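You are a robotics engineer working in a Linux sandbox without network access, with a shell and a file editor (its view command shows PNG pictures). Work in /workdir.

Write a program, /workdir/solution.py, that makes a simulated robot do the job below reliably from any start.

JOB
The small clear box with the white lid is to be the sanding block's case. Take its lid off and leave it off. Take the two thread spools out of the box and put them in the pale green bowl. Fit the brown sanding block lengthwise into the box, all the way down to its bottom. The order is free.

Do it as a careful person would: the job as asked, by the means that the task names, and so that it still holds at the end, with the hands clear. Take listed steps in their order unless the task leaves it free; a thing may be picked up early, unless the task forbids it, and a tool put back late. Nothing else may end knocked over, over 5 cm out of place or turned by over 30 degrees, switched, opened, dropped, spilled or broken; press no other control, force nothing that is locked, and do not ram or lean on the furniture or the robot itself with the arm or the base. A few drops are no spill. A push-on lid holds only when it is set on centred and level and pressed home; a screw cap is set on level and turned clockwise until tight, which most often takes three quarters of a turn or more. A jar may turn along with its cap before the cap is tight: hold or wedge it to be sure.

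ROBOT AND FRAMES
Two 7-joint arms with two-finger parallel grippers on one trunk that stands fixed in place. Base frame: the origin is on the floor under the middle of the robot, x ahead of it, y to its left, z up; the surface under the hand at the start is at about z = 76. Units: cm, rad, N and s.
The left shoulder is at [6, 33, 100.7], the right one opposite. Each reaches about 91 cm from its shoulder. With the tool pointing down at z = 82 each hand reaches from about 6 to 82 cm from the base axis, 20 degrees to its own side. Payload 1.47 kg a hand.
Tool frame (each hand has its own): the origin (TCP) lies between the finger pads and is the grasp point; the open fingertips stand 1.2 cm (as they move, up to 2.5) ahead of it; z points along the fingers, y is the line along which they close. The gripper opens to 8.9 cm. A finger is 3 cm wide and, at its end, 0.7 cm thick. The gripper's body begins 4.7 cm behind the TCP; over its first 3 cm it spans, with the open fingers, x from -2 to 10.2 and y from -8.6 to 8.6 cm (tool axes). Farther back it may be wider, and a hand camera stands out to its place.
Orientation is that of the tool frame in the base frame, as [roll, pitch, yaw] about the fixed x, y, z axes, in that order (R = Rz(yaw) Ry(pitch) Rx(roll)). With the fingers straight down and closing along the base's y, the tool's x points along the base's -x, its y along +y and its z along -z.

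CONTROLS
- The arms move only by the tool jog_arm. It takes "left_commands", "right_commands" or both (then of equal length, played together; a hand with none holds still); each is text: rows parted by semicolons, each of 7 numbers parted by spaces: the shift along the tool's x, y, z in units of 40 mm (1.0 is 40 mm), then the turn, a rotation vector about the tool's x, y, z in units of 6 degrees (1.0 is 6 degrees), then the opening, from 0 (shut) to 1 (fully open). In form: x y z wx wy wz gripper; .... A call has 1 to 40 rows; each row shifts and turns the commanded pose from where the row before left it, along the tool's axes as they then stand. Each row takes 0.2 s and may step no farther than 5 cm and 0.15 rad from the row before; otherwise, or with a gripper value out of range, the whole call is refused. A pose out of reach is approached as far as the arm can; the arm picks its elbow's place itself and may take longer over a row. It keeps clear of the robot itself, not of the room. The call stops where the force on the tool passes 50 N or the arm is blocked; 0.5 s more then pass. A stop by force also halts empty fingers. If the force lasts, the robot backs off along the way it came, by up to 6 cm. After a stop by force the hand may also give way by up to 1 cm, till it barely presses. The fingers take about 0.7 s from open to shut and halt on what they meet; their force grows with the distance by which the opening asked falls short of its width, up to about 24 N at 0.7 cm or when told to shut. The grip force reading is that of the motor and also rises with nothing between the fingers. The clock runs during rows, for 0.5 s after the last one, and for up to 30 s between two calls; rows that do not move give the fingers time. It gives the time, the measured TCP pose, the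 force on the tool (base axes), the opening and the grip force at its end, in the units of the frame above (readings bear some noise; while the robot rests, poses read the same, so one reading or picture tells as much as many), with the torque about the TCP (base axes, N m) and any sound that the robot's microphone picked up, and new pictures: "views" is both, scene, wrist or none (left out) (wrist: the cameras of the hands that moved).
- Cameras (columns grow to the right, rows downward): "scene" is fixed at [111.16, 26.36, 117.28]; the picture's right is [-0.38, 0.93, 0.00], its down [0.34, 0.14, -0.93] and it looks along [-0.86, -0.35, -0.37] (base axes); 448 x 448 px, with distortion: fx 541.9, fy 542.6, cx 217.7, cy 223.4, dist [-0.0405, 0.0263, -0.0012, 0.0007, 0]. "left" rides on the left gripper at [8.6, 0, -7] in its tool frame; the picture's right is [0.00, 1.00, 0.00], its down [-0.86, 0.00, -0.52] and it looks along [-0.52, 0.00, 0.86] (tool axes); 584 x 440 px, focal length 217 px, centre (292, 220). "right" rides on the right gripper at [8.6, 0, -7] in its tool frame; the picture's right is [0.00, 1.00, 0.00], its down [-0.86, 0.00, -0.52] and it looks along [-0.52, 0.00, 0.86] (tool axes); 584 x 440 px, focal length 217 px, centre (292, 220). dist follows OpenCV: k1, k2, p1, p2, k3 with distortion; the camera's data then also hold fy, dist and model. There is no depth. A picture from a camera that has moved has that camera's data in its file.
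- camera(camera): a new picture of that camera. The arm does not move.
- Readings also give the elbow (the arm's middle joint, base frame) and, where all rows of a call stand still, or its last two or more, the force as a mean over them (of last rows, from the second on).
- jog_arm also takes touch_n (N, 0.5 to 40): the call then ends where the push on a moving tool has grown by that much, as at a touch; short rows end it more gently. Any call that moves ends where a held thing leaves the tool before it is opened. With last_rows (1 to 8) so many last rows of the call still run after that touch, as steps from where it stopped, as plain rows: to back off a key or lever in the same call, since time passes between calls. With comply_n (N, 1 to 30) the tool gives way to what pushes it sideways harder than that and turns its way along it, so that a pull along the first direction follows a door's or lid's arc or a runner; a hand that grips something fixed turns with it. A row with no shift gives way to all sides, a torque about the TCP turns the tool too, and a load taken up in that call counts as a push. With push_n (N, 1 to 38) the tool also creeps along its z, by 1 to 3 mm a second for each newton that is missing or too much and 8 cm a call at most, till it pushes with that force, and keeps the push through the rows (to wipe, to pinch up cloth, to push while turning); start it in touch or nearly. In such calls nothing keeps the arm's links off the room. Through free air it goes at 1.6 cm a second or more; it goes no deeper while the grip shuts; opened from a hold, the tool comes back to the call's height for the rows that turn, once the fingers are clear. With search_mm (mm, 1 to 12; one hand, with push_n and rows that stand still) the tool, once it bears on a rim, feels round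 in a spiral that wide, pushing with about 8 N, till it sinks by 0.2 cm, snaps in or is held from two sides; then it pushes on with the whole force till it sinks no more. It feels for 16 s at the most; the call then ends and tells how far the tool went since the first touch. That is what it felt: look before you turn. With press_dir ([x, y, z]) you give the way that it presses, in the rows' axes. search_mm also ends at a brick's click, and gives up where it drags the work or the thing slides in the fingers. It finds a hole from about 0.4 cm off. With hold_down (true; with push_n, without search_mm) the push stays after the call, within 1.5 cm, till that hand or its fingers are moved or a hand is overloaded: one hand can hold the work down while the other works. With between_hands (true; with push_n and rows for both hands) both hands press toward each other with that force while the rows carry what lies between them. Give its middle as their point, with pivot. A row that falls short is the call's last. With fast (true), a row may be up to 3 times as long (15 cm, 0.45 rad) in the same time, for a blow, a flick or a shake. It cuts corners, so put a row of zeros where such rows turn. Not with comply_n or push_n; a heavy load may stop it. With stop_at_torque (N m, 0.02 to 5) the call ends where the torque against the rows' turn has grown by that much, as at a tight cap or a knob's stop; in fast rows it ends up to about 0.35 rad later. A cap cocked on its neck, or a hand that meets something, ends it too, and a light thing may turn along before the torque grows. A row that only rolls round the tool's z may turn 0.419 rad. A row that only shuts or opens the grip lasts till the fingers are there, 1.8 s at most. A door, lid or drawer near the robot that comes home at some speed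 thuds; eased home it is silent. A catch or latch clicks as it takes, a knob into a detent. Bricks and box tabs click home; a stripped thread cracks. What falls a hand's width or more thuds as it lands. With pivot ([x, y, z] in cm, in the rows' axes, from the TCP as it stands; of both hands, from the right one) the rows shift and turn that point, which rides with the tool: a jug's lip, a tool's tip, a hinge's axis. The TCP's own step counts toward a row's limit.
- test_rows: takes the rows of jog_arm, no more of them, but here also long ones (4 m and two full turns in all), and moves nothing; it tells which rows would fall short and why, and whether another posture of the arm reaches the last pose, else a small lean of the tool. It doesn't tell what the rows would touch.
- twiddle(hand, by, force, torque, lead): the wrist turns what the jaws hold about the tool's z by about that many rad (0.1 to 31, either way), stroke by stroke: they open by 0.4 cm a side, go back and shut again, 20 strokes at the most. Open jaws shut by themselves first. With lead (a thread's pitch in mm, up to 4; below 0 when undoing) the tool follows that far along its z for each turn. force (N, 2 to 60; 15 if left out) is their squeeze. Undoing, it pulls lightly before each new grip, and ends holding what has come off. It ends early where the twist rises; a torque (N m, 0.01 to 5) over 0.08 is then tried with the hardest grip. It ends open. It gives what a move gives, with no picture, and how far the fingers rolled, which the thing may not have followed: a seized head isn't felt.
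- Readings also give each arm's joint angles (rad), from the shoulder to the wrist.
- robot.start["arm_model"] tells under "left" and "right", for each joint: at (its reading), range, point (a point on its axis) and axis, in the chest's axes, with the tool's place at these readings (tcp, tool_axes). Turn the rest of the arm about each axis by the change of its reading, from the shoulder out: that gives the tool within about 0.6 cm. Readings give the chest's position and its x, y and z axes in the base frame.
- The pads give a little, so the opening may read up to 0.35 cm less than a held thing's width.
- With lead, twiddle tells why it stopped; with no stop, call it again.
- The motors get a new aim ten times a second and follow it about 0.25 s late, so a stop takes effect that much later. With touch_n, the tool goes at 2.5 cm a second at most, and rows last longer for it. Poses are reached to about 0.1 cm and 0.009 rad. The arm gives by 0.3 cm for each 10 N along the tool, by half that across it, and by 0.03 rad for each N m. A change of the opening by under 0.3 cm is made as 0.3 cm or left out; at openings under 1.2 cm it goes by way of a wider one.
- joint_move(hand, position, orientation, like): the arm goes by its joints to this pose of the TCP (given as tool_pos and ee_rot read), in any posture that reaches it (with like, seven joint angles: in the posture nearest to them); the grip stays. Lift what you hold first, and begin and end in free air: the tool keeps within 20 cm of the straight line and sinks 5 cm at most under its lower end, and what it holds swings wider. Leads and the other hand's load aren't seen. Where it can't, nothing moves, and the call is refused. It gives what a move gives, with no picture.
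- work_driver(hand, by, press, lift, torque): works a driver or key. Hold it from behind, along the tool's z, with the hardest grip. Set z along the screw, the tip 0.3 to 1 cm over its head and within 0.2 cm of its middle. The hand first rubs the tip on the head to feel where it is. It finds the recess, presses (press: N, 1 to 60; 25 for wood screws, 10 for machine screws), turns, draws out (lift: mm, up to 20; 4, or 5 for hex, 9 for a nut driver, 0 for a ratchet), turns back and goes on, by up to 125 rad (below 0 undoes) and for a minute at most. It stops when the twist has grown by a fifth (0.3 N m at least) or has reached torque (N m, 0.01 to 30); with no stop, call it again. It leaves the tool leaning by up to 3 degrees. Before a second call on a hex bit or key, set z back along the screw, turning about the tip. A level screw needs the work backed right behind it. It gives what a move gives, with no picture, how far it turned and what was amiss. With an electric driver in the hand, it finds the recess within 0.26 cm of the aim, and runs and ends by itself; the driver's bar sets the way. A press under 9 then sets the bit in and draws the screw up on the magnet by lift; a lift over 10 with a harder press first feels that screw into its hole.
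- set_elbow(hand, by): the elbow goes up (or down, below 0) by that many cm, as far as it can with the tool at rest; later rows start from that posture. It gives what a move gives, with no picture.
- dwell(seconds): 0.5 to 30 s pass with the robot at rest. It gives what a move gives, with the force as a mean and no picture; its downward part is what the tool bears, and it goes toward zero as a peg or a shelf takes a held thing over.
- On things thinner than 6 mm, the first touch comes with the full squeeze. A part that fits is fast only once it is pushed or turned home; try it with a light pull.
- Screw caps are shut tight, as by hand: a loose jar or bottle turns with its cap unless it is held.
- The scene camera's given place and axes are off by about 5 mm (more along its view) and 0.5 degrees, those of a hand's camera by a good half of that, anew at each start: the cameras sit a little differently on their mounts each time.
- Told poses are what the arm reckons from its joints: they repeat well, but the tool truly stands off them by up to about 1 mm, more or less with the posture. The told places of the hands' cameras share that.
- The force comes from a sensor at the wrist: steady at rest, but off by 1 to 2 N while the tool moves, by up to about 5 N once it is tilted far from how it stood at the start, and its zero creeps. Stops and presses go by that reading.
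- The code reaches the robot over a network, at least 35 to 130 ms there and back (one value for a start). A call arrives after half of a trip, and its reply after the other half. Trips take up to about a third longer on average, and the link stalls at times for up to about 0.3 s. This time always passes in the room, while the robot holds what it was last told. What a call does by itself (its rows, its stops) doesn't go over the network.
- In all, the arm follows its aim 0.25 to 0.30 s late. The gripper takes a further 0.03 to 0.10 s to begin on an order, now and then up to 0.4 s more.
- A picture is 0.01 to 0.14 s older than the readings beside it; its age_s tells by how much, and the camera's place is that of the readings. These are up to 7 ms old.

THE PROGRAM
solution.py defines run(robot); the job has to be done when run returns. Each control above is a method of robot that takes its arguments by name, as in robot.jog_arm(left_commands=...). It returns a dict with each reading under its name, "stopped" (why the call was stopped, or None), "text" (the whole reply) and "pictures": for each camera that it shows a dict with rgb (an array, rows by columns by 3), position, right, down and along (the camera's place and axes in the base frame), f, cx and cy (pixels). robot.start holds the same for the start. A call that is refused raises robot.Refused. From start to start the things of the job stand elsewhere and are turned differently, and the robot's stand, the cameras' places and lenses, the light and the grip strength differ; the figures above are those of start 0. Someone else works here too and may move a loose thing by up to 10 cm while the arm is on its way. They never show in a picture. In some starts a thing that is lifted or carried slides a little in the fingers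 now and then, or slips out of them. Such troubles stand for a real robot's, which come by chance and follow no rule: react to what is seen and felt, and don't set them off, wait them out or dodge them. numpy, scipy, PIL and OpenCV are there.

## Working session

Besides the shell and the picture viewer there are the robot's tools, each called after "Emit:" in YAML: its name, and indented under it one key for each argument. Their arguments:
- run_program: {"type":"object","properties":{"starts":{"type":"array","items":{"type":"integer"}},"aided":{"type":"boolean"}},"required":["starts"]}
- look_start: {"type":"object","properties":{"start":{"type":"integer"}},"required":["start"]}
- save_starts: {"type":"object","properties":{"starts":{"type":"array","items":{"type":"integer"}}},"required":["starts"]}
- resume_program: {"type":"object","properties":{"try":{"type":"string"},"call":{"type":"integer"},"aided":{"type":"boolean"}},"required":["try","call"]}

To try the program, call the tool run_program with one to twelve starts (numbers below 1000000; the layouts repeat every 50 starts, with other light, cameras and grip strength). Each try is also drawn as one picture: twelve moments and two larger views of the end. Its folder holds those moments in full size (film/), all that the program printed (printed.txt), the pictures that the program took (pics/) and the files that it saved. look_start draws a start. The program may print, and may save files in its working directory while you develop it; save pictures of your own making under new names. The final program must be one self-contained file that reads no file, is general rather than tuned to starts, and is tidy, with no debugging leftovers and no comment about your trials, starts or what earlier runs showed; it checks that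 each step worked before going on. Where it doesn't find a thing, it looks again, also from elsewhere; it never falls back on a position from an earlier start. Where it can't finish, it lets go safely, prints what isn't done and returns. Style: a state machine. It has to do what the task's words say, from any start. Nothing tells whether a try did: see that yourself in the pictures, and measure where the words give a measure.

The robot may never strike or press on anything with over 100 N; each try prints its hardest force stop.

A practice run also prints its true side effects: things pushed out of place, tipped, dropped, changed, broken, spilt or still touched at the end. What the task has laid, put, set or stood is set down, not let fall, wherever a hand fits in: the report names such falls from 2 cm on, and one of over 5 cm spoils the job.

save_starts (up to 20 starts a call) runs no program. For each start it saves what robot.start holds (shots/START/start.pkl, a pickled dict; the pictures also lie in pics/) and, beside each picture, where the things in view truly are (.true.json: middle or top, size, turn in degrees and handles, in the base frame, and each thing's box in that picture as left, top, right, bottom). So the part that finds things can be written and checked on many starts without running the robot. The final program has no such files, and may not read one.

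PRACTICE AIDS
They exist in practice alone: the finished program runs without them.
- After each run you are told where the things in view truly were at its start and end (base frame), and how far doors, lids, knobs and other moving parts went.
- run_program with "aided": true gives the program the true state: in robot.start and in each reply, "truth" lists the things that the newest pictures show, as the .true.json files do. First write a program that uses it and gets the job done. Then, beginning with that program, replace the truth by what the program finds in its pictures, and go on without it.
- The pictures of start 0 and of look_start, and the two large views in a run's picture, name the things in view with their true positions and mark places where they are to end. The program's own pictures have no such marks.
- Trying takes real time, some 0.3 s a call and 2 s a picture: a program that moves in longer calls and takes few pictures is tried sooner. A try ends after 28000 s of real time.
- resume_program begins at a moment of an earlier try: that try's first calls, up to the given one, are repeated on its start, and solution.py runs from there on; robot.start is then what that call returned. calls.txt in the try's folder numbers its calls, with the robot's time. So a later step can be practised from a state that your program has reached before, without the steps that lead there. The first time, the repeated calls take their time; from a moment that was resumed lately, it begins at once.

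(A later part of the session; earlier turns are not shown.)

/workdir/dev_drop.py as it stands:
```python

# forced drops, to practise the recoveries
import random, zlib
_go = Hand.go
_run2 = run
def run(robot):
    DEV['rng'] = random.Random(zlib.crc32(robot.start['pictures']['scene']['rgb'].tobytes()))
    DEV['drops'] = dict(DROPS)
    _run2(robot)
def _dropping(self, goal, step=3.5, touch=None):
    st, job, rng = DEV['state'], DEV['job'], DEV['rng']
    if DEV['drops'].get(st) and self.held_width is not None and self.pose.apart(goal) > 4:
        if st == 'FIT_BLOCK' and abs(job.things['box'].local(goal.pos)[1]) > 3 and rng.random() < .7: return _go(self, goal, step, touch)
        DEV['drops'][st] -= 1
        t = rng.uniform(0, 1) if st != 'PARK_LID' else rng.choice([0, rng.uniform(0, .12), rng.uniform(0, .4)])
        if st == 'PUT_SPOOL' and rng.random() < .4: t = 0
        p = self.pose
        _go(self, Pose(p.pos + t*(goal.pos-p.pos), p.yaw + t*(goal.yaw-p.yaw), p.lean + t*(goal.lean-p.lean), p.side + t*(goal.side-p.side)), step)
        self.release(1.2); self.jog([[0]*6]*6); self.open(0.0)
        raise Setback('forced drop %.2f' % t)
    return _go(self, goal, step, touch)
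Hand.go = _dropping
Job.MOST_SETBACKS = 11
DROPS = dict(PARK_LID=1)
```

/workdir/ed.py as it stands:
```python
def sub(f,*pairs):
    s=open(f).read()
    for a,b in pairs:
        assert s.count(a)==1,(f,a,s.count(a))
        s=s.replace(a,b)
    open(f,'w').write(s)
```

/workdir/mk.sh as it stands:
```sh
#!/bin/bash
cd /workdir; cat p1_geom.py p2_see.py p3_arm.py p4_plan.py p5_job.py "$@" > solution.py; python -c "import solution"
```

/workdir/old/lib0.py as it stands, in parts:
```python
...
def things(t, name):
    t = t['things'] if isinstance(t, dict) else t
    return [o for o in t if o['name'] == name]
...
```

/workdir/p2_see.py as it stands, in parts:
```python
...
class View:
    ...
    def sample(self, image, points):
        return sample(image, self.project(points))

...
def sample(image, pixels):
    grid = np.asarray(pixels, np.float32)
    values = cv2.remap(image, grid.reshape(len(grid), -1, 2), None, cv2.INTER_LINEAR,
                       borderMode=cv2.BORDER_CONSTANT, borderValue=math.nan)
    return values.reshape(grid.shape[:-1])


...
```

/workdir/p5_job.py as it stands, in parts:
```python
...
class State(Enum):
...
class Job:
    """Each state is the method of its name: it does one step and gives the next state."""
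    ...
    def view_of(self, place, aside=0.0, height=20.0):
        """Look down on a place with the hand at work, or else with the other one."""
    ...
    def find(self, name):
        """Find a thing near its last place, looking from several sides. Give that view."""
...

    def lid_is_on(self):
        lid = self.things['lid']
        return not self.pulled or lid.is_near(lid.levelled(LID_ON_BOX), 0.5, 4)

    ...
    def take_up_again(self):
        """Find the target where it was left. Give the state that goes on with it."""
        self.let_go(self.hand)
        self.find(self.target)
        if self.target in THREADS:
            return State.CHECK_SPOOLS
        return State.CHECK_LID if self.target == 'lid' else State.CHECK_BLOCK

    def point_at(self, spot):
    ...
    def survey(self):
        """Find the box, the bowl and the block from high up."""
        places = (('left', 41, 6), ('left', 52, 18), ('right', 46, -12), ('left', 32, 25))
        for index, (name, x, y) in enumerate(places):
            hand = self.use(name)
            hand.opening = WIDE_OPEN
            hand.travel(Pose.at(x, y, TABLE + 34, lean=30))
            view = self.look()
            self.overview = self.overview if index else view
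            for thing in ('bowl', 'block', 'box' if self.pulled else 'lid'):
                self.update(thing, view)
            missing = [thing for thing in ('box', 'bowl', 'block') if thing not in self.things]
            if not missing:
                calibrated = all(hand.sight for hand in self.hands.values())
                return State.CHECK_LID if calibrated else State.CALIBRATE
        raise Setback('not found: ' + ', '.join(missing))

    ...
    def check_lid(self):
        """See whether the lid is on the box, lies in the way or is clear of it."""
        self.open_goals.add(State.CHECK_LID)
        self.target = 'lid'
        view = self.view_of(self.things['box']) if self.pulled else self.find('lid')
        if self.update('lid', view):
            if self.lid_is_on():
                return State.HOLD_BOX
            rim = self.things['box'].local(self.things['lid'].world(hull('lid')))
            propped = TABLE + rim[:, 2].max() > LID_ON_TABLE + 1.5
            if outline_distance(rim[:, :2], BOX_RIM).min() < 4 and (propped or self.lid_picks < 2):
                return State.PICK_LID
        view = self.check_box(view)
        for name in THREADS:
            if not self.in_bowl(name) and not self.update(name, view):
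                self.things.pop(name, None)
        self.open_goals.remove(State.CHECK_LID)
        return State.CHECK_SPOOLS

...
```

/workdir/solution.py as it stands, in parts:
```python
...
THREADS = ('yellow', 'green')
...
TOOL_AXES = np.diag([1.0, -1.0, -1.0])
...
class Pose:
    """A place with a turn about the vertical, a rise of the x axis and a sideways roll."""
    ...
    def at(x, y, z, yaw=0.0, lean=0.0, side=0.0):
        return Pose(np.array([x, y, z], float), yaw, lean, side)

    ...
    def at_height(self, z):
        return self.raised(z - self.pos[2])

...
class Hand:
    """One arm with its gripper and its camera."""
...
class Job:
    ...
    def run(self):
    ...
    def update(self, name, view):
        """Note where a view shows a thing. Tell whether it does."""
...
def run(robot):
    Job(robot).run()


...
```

Emit:
resume_program:
  try: "048_start127"
  call: 109
  aided: true

```text
start 127: the program ran to its end; ended at 341 s after 80 calls; force stops 0; side effects: none; picture: runs/050_start127/film.png
truly, at the start (base frame, cm): notions box middle [58.0, -10.0, 79.0], turned 0.0 degrees; thread spool middle [55.0, -10.0, 78.5], turned -90.0 degrees; bead bowl middle [53.3, 19.0, 78.6], turned -145.0 degrees; thread spool middle [61.0, -10.0, 78.5], turned -90.0 degrees; sanding block middle [65.6, 2.8, 77.5], turned 72.0 degrees; lid middle [58.0, -10.0, 81.9], turned 0.0 degrees
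truly, at the end (base frame, cm): notions box middle [58.6, -7.5, 79.0], turned 10.0 degrees; thread spool middle [51.9, 19.1, 78.5], turned -102.0 degrees; bead bowl middle [53.3, 18.9, 78.6], turned -146.0 degrees; thread spool middle [55.1, 18.2, 78.5], turned -107.0 degrees; sanding block middle [58.5, -7.5, 78.6], turned 10.0 degrees; lid middle [58.0, -29.6, 77.8], turned 0.0 degrees; first clamp jaw middle [70.4, 49.1, 76.5], turned to -0.0 degrees (shut 0.0, open 34.0); spring clamp middle [71.0, 47.8, 76.5], turned 10.0 degrees; spring clamp middle [71.2, 42.9, 76.5], turned -12.0 degrees; second clamp jaw middle [71.2, 44.3, 76.5], turned to -0.0 degrees (shut 0.0, open 34.0); third clamp jaw middle [69.8, 38.4, 76.5], turned to -0.0 degrees (shut 0.0, open 34.0); spring clamp middle [70.6, 37.3, 76.5], turned 22.0 degrees; sponge middle [71.0, -67.5, 77.6]; fourth clamp jaw middle [71.5, 33.3, 76.5], turned to -0.0 degrees (shut 0.0, open 34.0)
truly, parts that move: first clamp jaw turns from 0 (shut) to 34 (open) degrees: -0 at the start, -0 to -0 on the way, -0 at the end; second clamp jaw turns from 0 (shut) to 34 (open) degrees: -0 at the start, -0 to -0 on the way, -0 at the end; third clamp jaw turns from 0 (shut) to 34 (open) degrees: -0 at the start, -0 to -0 on the way, -0 at the end; fifth clamp jaw turns from 0 (shut) to 34 (open) degrees: -0 at the start, -0 to -0 on the way, -0 at the end; fourth clamp jaw turns from 0 (shut) to 34 (open) degrees: -0 at the start, -0 to -0 on the way, -0 at the end; glue stick slides from 0 (shut) to 60 (open) mm: 0 at the start, 0 to 0 on the way, 0 at the end; glue gun switch slides from 0 (shut) to 6 (open) mm: -0 at the start, -0 to -0 on the way, -0 at the end; glue gun trigger turns from 0 (shut) to 17 (open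) degrees: -0 at the start, -0 to -0 on the way, -0 at the end
! see n1 SURVEY block: 61.0 -13.1 82.0 y7 l87 s-63 | ([60.8, -10.4, 81.9], -9.0, 90)
! see n8 CHECK_BLOCK box: None | ([58.1, -7.8, 79.0], 10.0, 0)
[([58.1, -7.8, 79.0], 10.0, 0), ([60.7, -7.4, 81.9], 4.0, 90)] 60.7 -7.4 81.5 y8 l90 s0
! see n15 FIT_BLOCK box: None | ([58.1, -7.8, 79.0], 10.0, 0)
Done: the lid off the box; both spools in the bowl; the block down in the box
looks 22 cpu 8 press [0.43, 1.06, 0.36]
```

```bash
cd /workdir && sed -i 's/^DROPS = .*/DROPS = dict(PARK_LID=1, PUT_SPOOL=1, FIT_BLOCK=1)/' dev_drop.py && ./mk.sh dev.py dev_drop.py
```

```text
(no output)
```

Emit:
run_program:
  starts: [130,131,132,133,134,135]
  aided: true

```text
start 130: the program ran to its end; ended at 444 s after 224 calls; force stops 0; side effects: none; picture: runs/051_start130/film.png
truly, at the start (base frame, cm): notions box middle [58.0, -20.0, 79.0], turned 0.0 degrees; thread spool middle [55.0, -20.0, 78.5], turned -90.0 degrees; bead bowl middle [46.4, 15.7, 78.6], turned -19.0 degrees; thread spool middle [61.0, -20.0, 78.5], turned -90.0 degrees; sanding block middle [70.2, 7.0, 77.5], turned 6.0 degrees; lid middle [58.0, -20.0, 81.9], turned 0.0 degrees
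truly, at the end (base frame, cm): notions box middle [59.0, -21.7, 79.0], turned 8.0 degrees; thread spool middle [48.3, 16.6, 77.8], turned -146.0 degrees; bead bowl middle [47.0, 15.7, 78.6], turned -20.0 degrees; thread spool middle [45.9, 14.4, 78.5], turned -42.0 degrees; sanding block middle [59.0, -21.7, 78.6], turned 8.0 degrees; lid middle [60.1, -40.1, 77.8], turned -1.0 degrees; first clamp jaw middle [70.4, 39.1, 76.5], turned to -0.0 degrees (shut 0.0, open 34.0); spring clamp middle [71.0, 37.8, 76.5], turned 10.0 degrees; second clamp jaw middle [71.2, 34.3, 76.5], turned to -0.0 degrees (shut 0.0, open 34.0); spring clamp middle [71.2, 32.9, 76.5], turned -12.0 degrees
truly, parts that move: first clamp jaw turns from 0 (shut) to 34 (open) degrees: -0 at the start, -0 to -0 on the way, -0 at the end; second clamp jaw turns from 0 (shut) to 34 (open) degrees: -0 at the start, -0 to -0 on the way, -0 at the end; third clamp jaw turns from 0 (shut) to 34 (open) degrees: -0 at the start, -0 to -0 on the way, -0 at the end; fourth clamp jaw turns from 0 (shut) to 34 (open) degrees: -0 at the start, -0 to -0 on the way, -0 at the end; fifth clamp jaw turns from 0 (shut) to 34 (open) degrees: -0 at the start, -0 to -0 on the way, -0 at the end; glue stick slides from 0 (shut) to 60 (open) mm: 0 at the start, 0 to 0 on the way, 0 at the end
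n8 PARK_LID: forced drop 0.00
n11 PICK_LID: the right fingers stopped at 0.0 cm
n19 PUT_SPOOL: forced drop 0.14
n35 FIT_BLOCK: forced drop 0.11
Done: the lid off the box; both spools in the bowl; the block down in the box
looks 48 cpu 20 press [0.55, 1.23, 0.5]

start 131: the program ran to its end; ended at 411 s after 215 calls; force stops 0; side effects: none; picture: runs/051_start131/film.png
truly, at the start (base frame, cm): notions box middle [63.0, -15.0, 79.0], turned 0.0 degrees; thread spool middle [60.0, -15.0, 78.5], turned -90.0 degrees; bead bowl middle [52.5, 23.3, 78.6], turned -67.0 degrees; thread spool middle [66.0, -15.0, 78.5], turned -90.0 degrees; sanding block middle [67.0, -2.5, 77.5], turned -114.0 degrees; lid middle [63.0, -15.0, 81.9], turned 0.0 degrees; glue stick middle [82.3, -34.8, 77.4], slid to 0.0 (shut 0.0, open 6.0); spring clamp middle [74.3, 20.5, 76.5], turned -75.0 degrees; fifth clamp jaw middle [75.5, 21.2, 76.5], turned to -0.0 degrees (shut 0.0, open 34.0); spring clamp middle [76.3, 27.0, 76.5], turned -24.0 degrees; glue gun middle [93.7, -38.2, 77.4], turned 6.0 degrees; fourth clamp jaw middle [76.5, 28.3, 76.5], turned to -0.0 degrees (shut 0.0, open 34.0); glue gun trigger middle [91.6, -37.7, 77.4], turned to -0.0 degrees (shut 0.0, open 17.0); spring clamp middle [75.6, 32.3, 76.5], turned 22.0 degrees; third clamp jaw middle [74.8, 33.4, 76.5], turned to -0.0 degrees (shut 0.0, open 34.0)
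truly, at the end (base frame, cm): notions box middle [63.4, -15.0, 79.0], turned 0.0 degrees; thread spool middle [53.7, 24.6, 78.8], turned -40.0 degrees; bead bowl middle [52.5, 23.3, 78.6], turned -67.0 degrees; thread spool middle [51.4, 22.2, 78.5], turned -40.0 degrees; sanding block middle [63.5, -15.0, 78.6], turned -180.0 degrees; lid middle [62.1, -38.2, 77.8], turned 0.0 degrees
truly, parts that move: glue stick slides from 0 (shut) to 60 (open) mm: 0 at the start, 0 to 0 on the way, 0 at the end; fifth clamp jaw turns from 0 (shut) to 34 (open) degrees: -0 at the start, -0 to -0 on the way, -0 at the end; fourth clamp jaw turns from 0 (shut) to 34 (open) degrees: -0 at the start, -0 to -0 on the way, -0 at the end; glue gun trigger turns from 0 (shut) to 17 (open) degrees: -0 at the start, -0 to -0 on the way, -0 at the end; third clamp jaw turns from 0 (shut) to 34 (open) degrees: -0 at the start, -0 to -0 on the way, -0 at the end; second clamp jaw turns from 0 (shut) to 34 (open) degrees: -0 at the start, -0 to -0 on the way, -0 at the end; first clamp jaw turns from 0 (shut) to 34 (open) degrees: -0 at the start, -0 to -0 on the way, -0 at the end
n8 PARK_LID: forced drop 0.30
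n16 PUT_SPOOL: forced drop 0.00
n32 FIT_BLOCK: forced drop 0.32
! see n39 FIT_BLOCK box: None | ([63.0, -14.9, 79.0], 1.0, 0)
! see n41 FIT_BLOCK box: None | ([63.0, -14.9, 79.0], 1.0, 0)
! see n44 FIT_BLOCK box: None | ([63.0, -14.9, 79.0], 1.0, 0)
Done: the lid off the box; both spools in the bowl; the block down in the box
looks 49 cpu 19 press [0.52, 1.24, 0.52]

start 132: the program ran to its end; ended at 443 s after 234 calls; force stops 0; side effects: none; picture: runs/051_start132/film.png
truly, at the start (base frame, cm): notions box middle [58.0, -10.0, 79.0], turned 0.0 degrees; thread spool middle [55.0, -10.0, 78.5], turned -90.0 degrees; bead bowl middle [48.2, 17.3, 78.6], turned -99.0 degrees; thread spool middle [61.0, -10.0, 78.5], turned -90.0 degrees; sanding block middle [62.4, 9.0, 77.5], turned -98.0 degrees; lid middle [58.0, -10.0, 81.9], turned 0.0 degrees; glue stick middle [77.3, -29.8, 77.4], slid to 0.0 (shut 0.0, open 6.0); glue gun middle [88.7, -33.2, 77.4], turned 6.0 degrees; glue gun trigger middle [86.6, -32.7, 77.4], turned to -0.0 degrees (shut 0.0, open 17.0); spring clamp middle [69.3, 25.5, 76.5], turned -75.0 degrees; fifth clamp jaw middle [70.5, 26.2, 76.5], turned to -0.0 degrees (shut 0.0, open 34.0); spring clamp middle [71.3, 32.0, 76.5], turned -24.0 degrees; fourth clamp jaw middle [71.5, 33.3, 76.5], turned to -0.0 degrees (shut 0.0, open 34.0); clear ruler middle [92.3, -19.7, 76.3], turned -85.0 degrees; spring clamp middle [70.6, 37.3, 76.5], turned 22.0 degrees
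truly, at the end (base frame, cm): notions box middle [58.3, -10.4, 79.0], turned 6.0 degrees; thread spool middle [49.7, 18.5, 78.1], turned -70.0 degrees; bead bowl middle [48.6, 17.7, 78.6], turned -99.0 degrees; thread spool middle [47.0, 16.6, 78.5], turned 40.0 degrees; sanding block middle [58.2, -10.4, 78.6], turned -174.0 degrees; lid middle [58.0, -31.9, 77.8], turned 0.0 degrees
truly, parts that move: glue stick slides from 0 (shut) to 60 (open) mm: 0 at the start, 0 to 0 on the way, 0 at the end; glue gun trigger turns from 0 (shut) to 17 (open) degrees: -0 at the start, -0 to -0 on the way, -0 at the end; fifth clamp jaw turns from 0 (shut) to 34 (open) degrees: -0 at the start, -0 to -0 on the way, -0 at the end; fourth clamp jaw turns from 0 (shut) to 34 (open) degrees: -0 at the start, -0 to -0 on the way, -0 at the end; first clamp jaw turns from 0 (shut) to 34 (open) degrees: -0 at the start, -0 to -0 on the way, -0 at the end; second clamp jaw turns from 0 (shut) to 34 (open) degrees: -0 at the start, -0 to -0 on the way, -0 at the end; third clamp jaw turns from 0 (shut) to 34 (open) degrees: -0 at the start, -0 to -0 on the way, -0 at the end
n8 PARK_LID: forced drop 0.31
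n16 PUT_SPOOL: forced drop 0.15
! see n17 CHECK_LID yellow: 54.0 -4.8 78.5 y0 l0 s0 | ([53.6, -6.0, 84.2], -92.0, 0)
! see n19 PICK_SPOOL yellow: 53.4 -3.3 77.6 y8 l90 s0 | ([53.6, -6.0, 84.2], -92.0, 0)
! see n20 PICK_SPOOL yellow: 53.0 -1.8 78.5 y0 l0 s0 | ([53.6, -6.0, 84.2], -92.0, 0)
! see n21 PICK_SPOOL yellow: 50.9 -3.8 78.5 y0 l0 s0 | ([53.6, -6.0, 84.2], -92.0, 0)
! see n22 PICK_SPOOL yellow: 54.1 -3.8 77.6 y4 l90 s0 | ([53.6, -6.0, 84.2], -92.0, 0)
moved 2.6 see n23 PICK_SPOOL yellow: 53.0 -6.2 78.5 y0 l0 s0 | ([53.6, -6.0, 84.2], -92.0, 0)
n24 PICK_SPOOL: the fingers do not get round the yellow spool
n39 FIT_BLOCK: forced drop 0.99
Done: the lid off the box; both spools in the bowl; the block down in the box
looks 52 cpu 26 press [0.51, 0.9, 0.46]

start 133: the program ran to its end; ended at 496 s after 284 calls; force stops 0; side effects: none; picture: runs/051_start133/film.png
truly, at the start (base frame, cm): notions box middle [58.0, -5.0, 79.0], turned 0.0 degrees; thread spool middle [55.0, -5.0, 78.5], turned -90.0 degrees; bead bowl middle [48.5, 30.4, 78.6], turned -25.0 degrees; thread spool middle [61.0, -5.0, 78.5], turned -90.0 degrees; sanding block middle [65.3, 7.9, 77.5], turned -63.0 degrees; lid middle [58.0, -5.0, 81.9], turned 0.0 degrees; spring clamp middle [69.3, 30.5, 76.5], turned -75.0 degrees; fifth clamp jaw middle [70.5, 31.1, 76.5], turned to -0.0 degrees (shut 0.0, open 34.0); spring clamp middle [71.3, 37.0, 76.5], turned -24.0 degrees; fourth clamp jaw middle [71.5, 38.3, 76.5], turned to -0.0 degrees (shut 0.0, open 34.0); glue stick middle [77.3, -24.9, 77.4], slid to 0.0 (shut 0.0, open 6.0); spring clamp middle [70.6, 42.3, 76.5], turned 22.0 degrees; third clamp jaw middle [69.8, 43.4, 76.5], turned to -0.0 degrees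 (shut 0.0, open 34.0)
truly, at the end (base frame, cm): notions box middle [58.2, -5.2, 79.0], turned 1.0 degrees; thread spool middle [51.0, 30.3, 77.8], turned -4.0 degrees; bead bowl middle [49.3, 30.3, 78.6], turned -23.0 degrees; thread spool middle [48.1, 30.4, 78.5], turned -1.0 degrees; sanding block middle [58.3, -5.2, 78.6], turned 1.0 degrees; lid middle [57.8, -24.0, 77.8], turned 0.0 degrees; spring clamp middle [69.3, 30.5, 76.5], turned -75.0 degrees
truly, parts that move: fifth clamp jaw turns from 0 (shut) to 34 (open) degrees: -0 at the start, -0 to -0 on the way, -0 at the end; fourth clamp jaw turns from 0 (shut) to 34 (open) degrees: -0 at the start, -0 to -0 on the way, -0 at the end; glue stick slides from 0 (shut) to 60 (open) mm: 0 at the start, 0 to 0 on the way, 0 at the end; third clamp jaw turns from 0 (shut) to 34 (open) degrees: -0 at the start, -0 to -0 on the way, -0 at the end; first clamp jaw turns from 0 (shut) to 34 (open) degrees: -0 at the start, -0 to -0 on the way, -0 at the end; second clamp jaw turns from 0 (shut) to 34 (open) degrees: -0 at the start, -0 to -0 on the way, -0 at the end
n8 PARK_LID: forced drop 0.04
n16 PUT_SPOOL: forced drop 0.84
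n25 PICK_SPOOL: the left hand lost what it held
n40 FIT_BLOCK: forced drop 0.97
moved 8.6 see n45 PICK_BLOCK block: 61.0 6.5 77.5 y-141 l-0 s0 | ([60.9, 6.7, 77.5], 39.0, 0)
n48 PICK_BLOCK: the left hand lost what it held
held n54 -3.7 -0.0 -2.6 y0 l15 s0 -> None
n55 FIT_BLOCK: the block has slid in the fingers
aside block direct
n55 SET_ASIDE: the left hand lost what it held
Done: the lid off the box; both spools in the bowl; the block down in the box
looks 68 cpu 30 press [0.52, 1.23, 0.49]

start 134: the program ran to its end; ended at 449 s after 267 calls; force stops 0; side effects: none; picture: runs/051_start134/film.png
truly, at the start (base frame, cm): notions box middle [53.0, -5.0, 79.0], turned 0.0 degrees; thread spool middle [50.0, -5.0, 78.5], turned -90.0 degrees; bead bowl middle [51.0, 32.1, 78.6], turned -145.0 degrees; thread spool middle [56.0, -5.0, 78.5], turned -90.0 degrees; sanding block middle [67.3, 16.8, 77.5], turned 102.0 degrees; lid middle [53.0, -5.0, 81.9], turned 0.0 degrees
truly, at the end (base frame, cm): notions box middle [53.3, -5.2, 79.0], turned 1.0 degrees; thread spool middle [50.5, 32.1, 78.5], turned -27.0 degrees; bead bowl middle [51.9, 32.2, 78.6], turned -143.0 degrees; thread spool middle [52.8, 32.2, 77.8], turned -2.0 degrees; sanding block middle [53.4, -5.2, 78.6], turned -179.0 degrees; lid middle [53.8, -24.4, 77.8], turned 0.0 degrees; spring clamp middle [64.3, 30.5, 76.5], turned -75.0 degrees; fifth clamp jaw middle [65.5, 31.2, 76.5], turned to -0.0 degrees (shut 0.0, open 34.0)
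truly, parts that move: third clamp jaw turns from 0 (shut) to 34 (open) degrees: -0 at the start, -0 to -0 on the way, -0 at the end; first clamp jaw turns from 0 (shut) to 34 (open) degrees: -0 at the start, -0 to -0 on the way, -0 at the end; second clamp jaw turns from 0 (shut) to 34 (open) degrees: -0 at the start, -0 to -0 on the way, -0 at the end; fourth clamp jaw turns from 0 (shut) to 34 (open) degrees: -0 at the start, -0 to -0 on the way, -0 at the end; fifth clamp jaw turns from 0 (shut) to 34 (open) degrees: -0 at the start, -0 to -0 on the way, -0 at the end; glue stick slides from 0 (shut) to 60 (open) mm: 0 at the start, 0 to 0 on the way, 0 at the end
n8 PARK_LID: forced drop 0.00
n16 PUT_SPOOL: forced drop 0.04
n25 PUT_SPOOL: the left hand lost what it held
n42 FIT_BLOCK: forced drop 0.51
n50 FIT_BLOCK: the left hand lost what it held
Done: the lid off the box; both spools in the bowl; the block down in the box
looks 65 cpu 27 press [0.54, 1.23, 0.5]

start 135: the program ran to its end; ended at 490 s after 265 calls; force stops 0; side effects: none; picture: runs/051_start135/film.png
truly, at the start (base frame, cm): notions box middle [63.0, -10.0, 79.0], turned 0.0 degrees; thread spool middle [60.0, -10.0, 78.5], turned -90.0 degrees; bead bowl middle [57.4, 7.9, 78.6], turned -142.0 degrees; thread spool middle [66.0, -10.0, 78.5], turned -90.0 degrees; sanding block middle [71.0, 9.9, 77.5], turned 83.0 degrees; lid middle [63.0, -10.0, 81.9], turned 0.0 degrees
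truly, at the end (base frame, cm): notions box middle [63.5, -9.9, 79.0], turned 2.0 degrees; thread spool middle [58.3, 9.9, 78.0], turned 98.0 degrees; bead bowl middle [57.3, 9.0, 78.6], turned -140.0 degrees; thread spool middle [55.8, 7.7, 78.5], turned -49.0 degrees; sanding block middle [63.6, -9.9, 78.6], turned -178.0 degrees; lid middle [61.8, -37.4, 76.8], turned 0.0 degrees; first clamp jaw middle [75.4, 49.1, 76.5], turned to -0.0 degrees (shut 0.0, open 34.0)
truly, parts that move: first clamp jaw turns from 0 (shut) to 34 (open) degrees: -0 at the start, -0 to -0 on the way, -0 at the end; third clamp jaw turns from 0 (shut) to 34 (open) degrees: -0 at the start, -0 to -0 on the way, -0 at the end; fourth clamp jaw turns from 0 (shut) to 34 (open) degrees: -0 at the start, -0 to -0 on the way, -0 at the end; second clamp jaw turns from 0 (shut) to 34 (open) degrees: -0 at the start, -0 to -0 on the way, -0 at the end; fifth clamp jaw turns from 0 (shut) to 34 (open) degrees: -0 at the start, -0 to -0 on the way, -0 at the end; glue stick slides from 0 (shut) to 60 (open) mm: 0 at the start, 0 to 0 on the way, 0 at the end
n8 PARK_LID: forced drop 0.22
n13 PUT_SPOOL: forced drop 0.33
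! see n21 PICK_SPOOL yellow: 58.6 -2.2 77.6 y8 l90 s0 | ([58.0, -1.5, 77.4], 173.0, 90)
! see n28 FIT_BLOCK box: None | ([63.1, -10.2, 79.0], 1.0, 0)
n30 FIT_BLOCK: forced drop 0.29
n36 PICK_BLOCK: the right fingers stopped at 5.4 cm
! see n36 SURVEY block: 61.7 1.9 83.5 y128 l66 s5 | ([63.7, 2.8, 77.5], 41.0, 180)
aside block planned
Done: the lid off the box; both spools in the bowl; the block down in the box
looks 60 cpu 24 press [0.52, 1.21, 0.47]
```

```bash
cd /workdir && ./mk.sh && cat > fuzz.py <<'E'
import sys,random,traceback,collections,io,contextlib,warnings
import numpy as np
import solution as S
from solution import Pose,Rotation,TOOL_AXES
warnings.simplefilter('error')
class Refused(Exception): pass
class FakeView:
    table_colour=np.zeros(2);table_edge=36.
    def __init__(s,picture,hand,gap,sight): s.hand=hand
    def hide(s,p): assert np.isfinite(p).all()
    def is_bare(s,p): return not R.cluttered and p[:,0].min()>38 and p[:,0].max()<70
class Robot:
    Refused=Refused
    def __init__(s,seed):
        s.r=random.Random(seed);s.p=s.r.choice([.02,.1,.3]);s.cluttered=s.r.random()<.03;s.blind={};s.calls=0
        s.state={'stopped':None}
        for n,y in (('left',16),('right',-22)):
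            s.state.update({n+'_tool_pos':[43,y,101],n+'_ee_rot':[3.14,0,3.14],n+'_finger_gap':8.87,n+'_joint angles':[0]*6+[-2.6]})
        s.start=dict(s.state)
    def camera(s,camera): return {'pictures':{camera:None}}
    def jog_arm(s,touch_n=None,push_n=None,**k):
        (key,text),=k.items();n=key.split('_')[0];s.calls+=1
        rows=np.array([[float(x) for x in r.split()] for r in text.split(';')])
        assert np.isfinite(rows).all()
        assert len(rows)<=40,'rows'
        assert (np.linalg.norm(rows[:,:3],axis=1)*4<=5).all() and (np.linalg.norm(rows[:,3:6],axis=1)*np.radians(6)<=.15).all(),'step'
        assert (0<=rows[:,6]).all() and (rows[:,6]<=1).all()
        if s.r.random()<s.p/100: raise Refused('x')
        pos=np.array(s.state[n+'_tool_pos'],float);T=Rotation.from_euler('xyz',s.state[n+'_ee_rot'])
        stop=None
        if touch_n and s.r.random()<(s.p/2 if touch_n in (4,5,6) else 1-s.p): rows=rows[:max(1,int(len(rows)*s.r.uniform(.5,.6)))];stop='touch'
        elif s.r.random()<s.p/50: stop='force'
        for r in rows: pos=pos+T.apply(r[:3]*4);T=T*Rotation.from_rotvec(r[3:6]*6,degrees=True)
        gap=rows[-1,6]*8.88
        if gap>s.width.get(n,0) or s.r.random()<s.p/8: s.width[n]=0
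        s.state.update({n+'_tool_pos':list(pos),n+'_ee_rot':list(T.as_euler('xyz')),n+'_finger_gap':max(gap,s.width.get(n,0)),'stopped':stop})
        return dict(s.state)
_grip=S.Hand.grip
def grip(h,a,b):
    R.width[h.name]=(a+b)/2 if R.r.random()>R.p else R.r.uniform(0,8);_grip(h,a,b)
S.Hand.grip=grip
HOME=dict(box=(58,-15,76),lid=(58,-15,82.8),bowl=(50,20,76),block=(66,3,77.5),yellow=(55,-15,78.5),green=(61,-15,78.5))
def locate(view,name,before):
    r=R.r
    if R.blind.get(name,0)>0: R.blind[name]-=1;return None
    if r.random()<R.p/3: R.blind[name]=r.choice([0,1,2,3,5,9]);return None
    p=before or Pose.at(*HOME[name])
    if r.random()<R.p/2:
        p=Pose.at(p.pos[0]+r.uniform(-9,9),p.pos[1]+r.uniform(-9,9),HOME[name][2],r.uniform(-90,90) if name!='bowl' else 0)
        if name in('block','lid') and r.random()<.5: p=Pose(p.pos+[0,0,3],p.yaw,r.choice([0,90,r.uniform(-90,90)]),r.choice([0,90,r.uniform(-90,90)]))
        if name in S.THREADS and r.random()<.5: p=Pose(p.pos-[0,0,.9],p.yaw,90)
    elif name in S.THREADS and p.lean not in (0,90): p=Pose(p.pos).at_height(78.5)
    return p
S.View=FakeView;S.locate=locate
S.find_camera_error=lambda v:None if R.r.random()<R.p else np.zeros(3)
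S.find_held_block=lambda v,h:None if R.r.random()<R.p/3 else h
errors=collections.Counter();ends=collections.Counter()
for seed in range(int(sys.argv[1]),int(sys.argv[2])):
    R=Robot(seed);R.width={};out=io.StringIO()
    try:
        with contextlib.redirect_stdout(out): S.run(R)
        ends[out.getvalue().splitlines()[-1][:8]]+=1
    except Exception as e:
        tb=[f for f in traceback.extract_tb(e.__traceback__) if 'solution' in f.filename]
        errors[repr(e)[:50]+' '+'>'.join(f'{f.name}:{f.lineno}' for f in tb[3:])]+=1
print(ends)
for k,v in errors.most_common(): print(v,k)
E
(timeout 550 python fuzz.py 0 60 > f1.txt 2>&1 & timeout 550 python fuzz.py 60 120 > f2.txt 2>&1; wait); cat f1.txt f2.txt
```

```text
(no output)
```

```bash
cd /workdir && sed -i 's/^for seed in range(int(sys.argv\[1\]),int(sys.argv\[2\])):/import time;t0=time.time()\nfor seed in range(int(sys.argv[1]),10**9):\n    if time.time()-t0>int(sys.argv[2]): break/' fuzz.py && export OMP_NUM_THREADS=1 OPENBLAS_NUM_THREADS=1 && timeout 200 python -m cProfile -s cumtime fuzz.py 0 40 | head -40 | cut -c1-150
```

```text
Counter({'Not done': 1})
         41840179 function calls (41599474 primitive calls) in 74.891 seconds

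   Ordered by: cumulative time

   ncalls  tottime  percall  cumtime  percall filename:lineno(function)
    383/1    0.009    0.000   77.413   77.413 {built-in method builtins.exec}
        1    0.000    0.000   77.413   77.413 fuzz.py:1(<module>)
        1    0.000    0.000   76.393   76.393 solution.py:1615(run)
        1    0.001    0.001   76.393   76.393 solution.py:1093(run)
      132    0.002    0.000   76.384    0.579 solution.py:1105(step)
      126    0.749    0.006   70.005    0.556 solution.py:885(spool_grasps)
      127    1.517    0.012   59.381    0.468 solution.py:824(ranked)
466808/246819    0.294    0.000   45.210    0.000 {built-in method builtins.min}
       31    0.081    0.003   37.508    1.210 solution.py:1248(pick)
       30    0.000    0.000   37.485    1.249 solution.py:1461(pick_spool)
       31    0.001    0.000   34.170    1.102 solution.py:1442(check_spools)
       60    0.065    0.001   34.006    0.567 solution.py:1223(awkwardness)
    74576    5.058    0.000   26.565    0.000 solution.py:761(clearance)
    50590    0.555    0.000   23.286    0.000 solution.py:911(onward)
   202360    0.348    0.000   17.063    0.000 solution.py:914(<genexpr>)
  1383373    1.585    0.000   16.208    0.000 functools.py:1009(__get__)
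   295824    0.886    0.000   14.731    0.000 solution.py:91(__mul__)
  1383373    7.908    0.000   14.242    0.000 solution.py:78(turn)
   162858    0.856    0.000   14.099    0.000 solution.py:862(standing_on)
   210276    3.878    0.000   11.496    0.000 solution.py:126(outline_distance)
   350234    3.712    0.000    9.848    0.000 solution.py:71(of)
  1451057    9.442    0.000    9.442    0.000 {method 'reduce' of 'numpy.ufunc' objects}
   587265    3.142    0.000    8.752    0.000 solution.py:85(world)
   419197    3.460    0.000    8.015    0.000 solution.py:154(spare_reach)
   367875    0.439    0.000    7.069    0.000 solution.py:801(strain)
  3551911    5.434    0.000    5.434    0.000 {built-in method numpy.array}
   551263    0.824    0.000    5.094    0.000 dataclasses.py:1629(replace)
   354680    0.521    0.000    4.559    0.000 fromnumeric.py:3052(max)
   420121    0.678    0.000    4.192    0.000 solution.py:97(shifted)
       18    0.001    0.000    4.056    0.225 solution.py:1465(put_spool)
   354680    0.994    0.000    4.038    0.000 fromnumeric.py:69(_wrapreduction)
   212317    0.173    0.000    3.868    0.000 {method 'max' of 'numpy.ndarray' objects}
   162880    0.315    0.000    3.830    0.000 solution.py:851(underside)
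   551263    2.132    0.000    3.775    0.000 dataclasses.py:1648(_replace)
```

```bash
cd /workdir && python - <<'E'
from ed import sub
sub('fuzz.py',("S.View=FakeView;","""import itertools
def thin(*a,**k):
    L=list(itertools.product(*a,**k))
    return L if len(L)<170 else R.r.sample(L,60)
S.product=thin
_step=S.Job.step
def step(j,st):
    R.last.update(j.things);seen[st.name]+=1;return _step(j,st)
S.Job.step=step;seen=collections.Counter()
S.View=FakeView;"""),
("p=before or Pose.at(*HOME[name])","p=before or R.last.get(name) or Pose.at(*HOME[name])"),
("R.width={};","R.width={};R.last={};"),("print(ends)","print(ends,dict(seen))"))
E
export OMP_NUM_THREADS=1 OPENBLAS_NUM_THREADS=1; (timeout 400 python fuzz.py 0 200 > f1.txt 2>&1 & timeout 400 python fuzz.py 10000 200 > f2.txt 2>&1; wait); cat f1.txt f2.txt
```

```text
Counter({'Done: th': 117, 'Not done': 40}) {'PREPARE': 213, 'SURVEY': 1156, 'CALIBRATE': 215, 'CHECK_LID': 1403, 'HOLD_BOX': 495, 'PULL_LID': 272, 'PARK_LID': 210, 'CHECK_SPOOLS': 1221, 'PICK_SPOOL': 759, 'PUT_SPOOL': 445, 'CHECK_BLOCK': 675, 'PICK_BLOCK': 370, 'FIT_BLOCK': 193, 'RECOVER': 948, 'SET_ASIDE': 113, 'SEAT_BLOCK': 167, 'DRAG_CLEAR': 181, 'PICK_LID': 61}
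47 KeyError('lid') check_lid:1347>find:1189
6 KeyError('bowl') check_spools:1445>spools_outside:1221>in_bowl:1218
3 KeyError('box') check_block:1493
Counter({'Done: th': 111, 'Not done': 40}) {'PREPARE': 230, 'SURVEY': 1226, 'CALIBRATE': 232, 'CHECK_LID': 1456, 'HOLD_BOX': 523, 'RECOVER': 1006, 'PULL_LID': 269, 'PARK_LID': 220, 'CHECK_SPOOLS': 1216, 'PICK_SPOOL': 762, 'DRAG_CLEAR': 222, 'PICK_LID': 58, 'PUT_SPOOL': 414, 'CHECK_BLOCK': 739, 'PICK_BLOCK': 452, 'FIT_BLOCK': 179, 'SET_ASIDE': 222, 'SEAT_BLOCK': 149}
67 KeyError('lid') check_lid:1347>find:1189
8 KeyError('bowl') check_spools:1445>spools_outside:1221>in_bowl:1218
2 AssertionError('step') pull_lid:1399>go:687>jog:676>jog:625
2 KeyError('box') check_block:1493
```

```bash
cd /workdir && python - <<'E'
from ed import sub
sub('p5_job.py',('''    def lid_is_on(self):
''','''    def main_things(self):
        return 'bowl', 'block', 'box' if self.pulled else 'lid'

    def missing(self):
        return [name for name in self.main_things() if name not in self.things]

    def lid_is_on(self):
'''),
('''        self.find(self.target)
        if self.target in THREADS:
''','''        self.find(self.target)
        if self.missing():
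            return State.SURVEY
        if self.target in THREADS:
'''),
('''            for thing in ('bowl', 'block', 'box' if self.pulled else 'lid'):
                self.update(thing, view)
            missing = [thing for thing in ('box', 'bowl', 'block') if thing not in self.things]
            if not missing:
''','''            for thing in self.main_things():
                self.update(thing, view)
            if not self.missing():
'''),
("', '.join(missing))","', '.join(self.missing()))"),
('''        view = self.view_of(self.things['box']) if self.pulled else self.find('lid')
''','''        if not self.pulled:
            self.find('lid')
            return State.HOLD_BOX
        view = self.view_of(self.things['box'])
'''))
E
./mk.sh; export OMP_NUM_THREADS=1 OPENBLAS_NUM_THREADS=1; (timeout 400 python fuzz.py 0 280 > f1.txt 2>&1 & timeout 400 python fuzz.py 10000 280 > f2.txt 2>&1; wait); cat f1.txt f2.txt; awk 'length>100' solution.py
```

```text
Counter({'Done: th': 147, 'Not done': 107}) {'PREPARE': 256, 'SURVEY': 1969, 'CALIBRATE': 258, 'CHECK_LID': 2208, 'HOLD_BOX': 950, 'RECOVER': 1701, 'PULL_LID': 423, 'PARK_LID': 313, 'CHECK_SPOOLS': 1661, 'PICK_SPOOL': 1042, 'DRAG_CLEAR': 263, 'PUT_SPOOL': 559, 'CHECK_BLOCK': 900, 'PICK_BLOCK': 502, 'SET_ASIDE': 170, 'FIT_BLOCK': 287, 'SEAT_BLOCK': 212, 'PICK_LID': 90}
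1 AssertionError('step') park_lid:1440>go:687>jog:676>jog:625
1 AssertionError('step') pull_lid:1409>go:687>jog:676>jog:625
Counter({'Done: th': 134, 'Not done': 102}) {'PREPARE': 236, 'SURVEY': 1861, 'CALIBRATE': 238, 'CHECK_LID': 2097, 'HOLD_BOX': 861, 'RECOVER': 1625, 'PULL_LID': 408, 'PARK_LID': 302, 'CHECK_SPOOLS': 1609, 'PICK_SPOOL': 1010, 'PICK_LID': 99, 'PUT_SPOOL': 558, 'CHECK_BLOCK': 968, 'PICK_BLOCK': 597, 'FIT_BLOCK': 274, 'SEAT_BLOCK': 202, 'DRAG_CLEAR': 247, 'SET_ASIDE': 238}
```

```bash
cd /workdir && ./mk.sh && cp p[1-5]_*.py keep/ && md5sum solution.py && grep -c "" solution.py
```

```text
8846151d6e8692c1a9612e73298aacee  solution.py
1626
```

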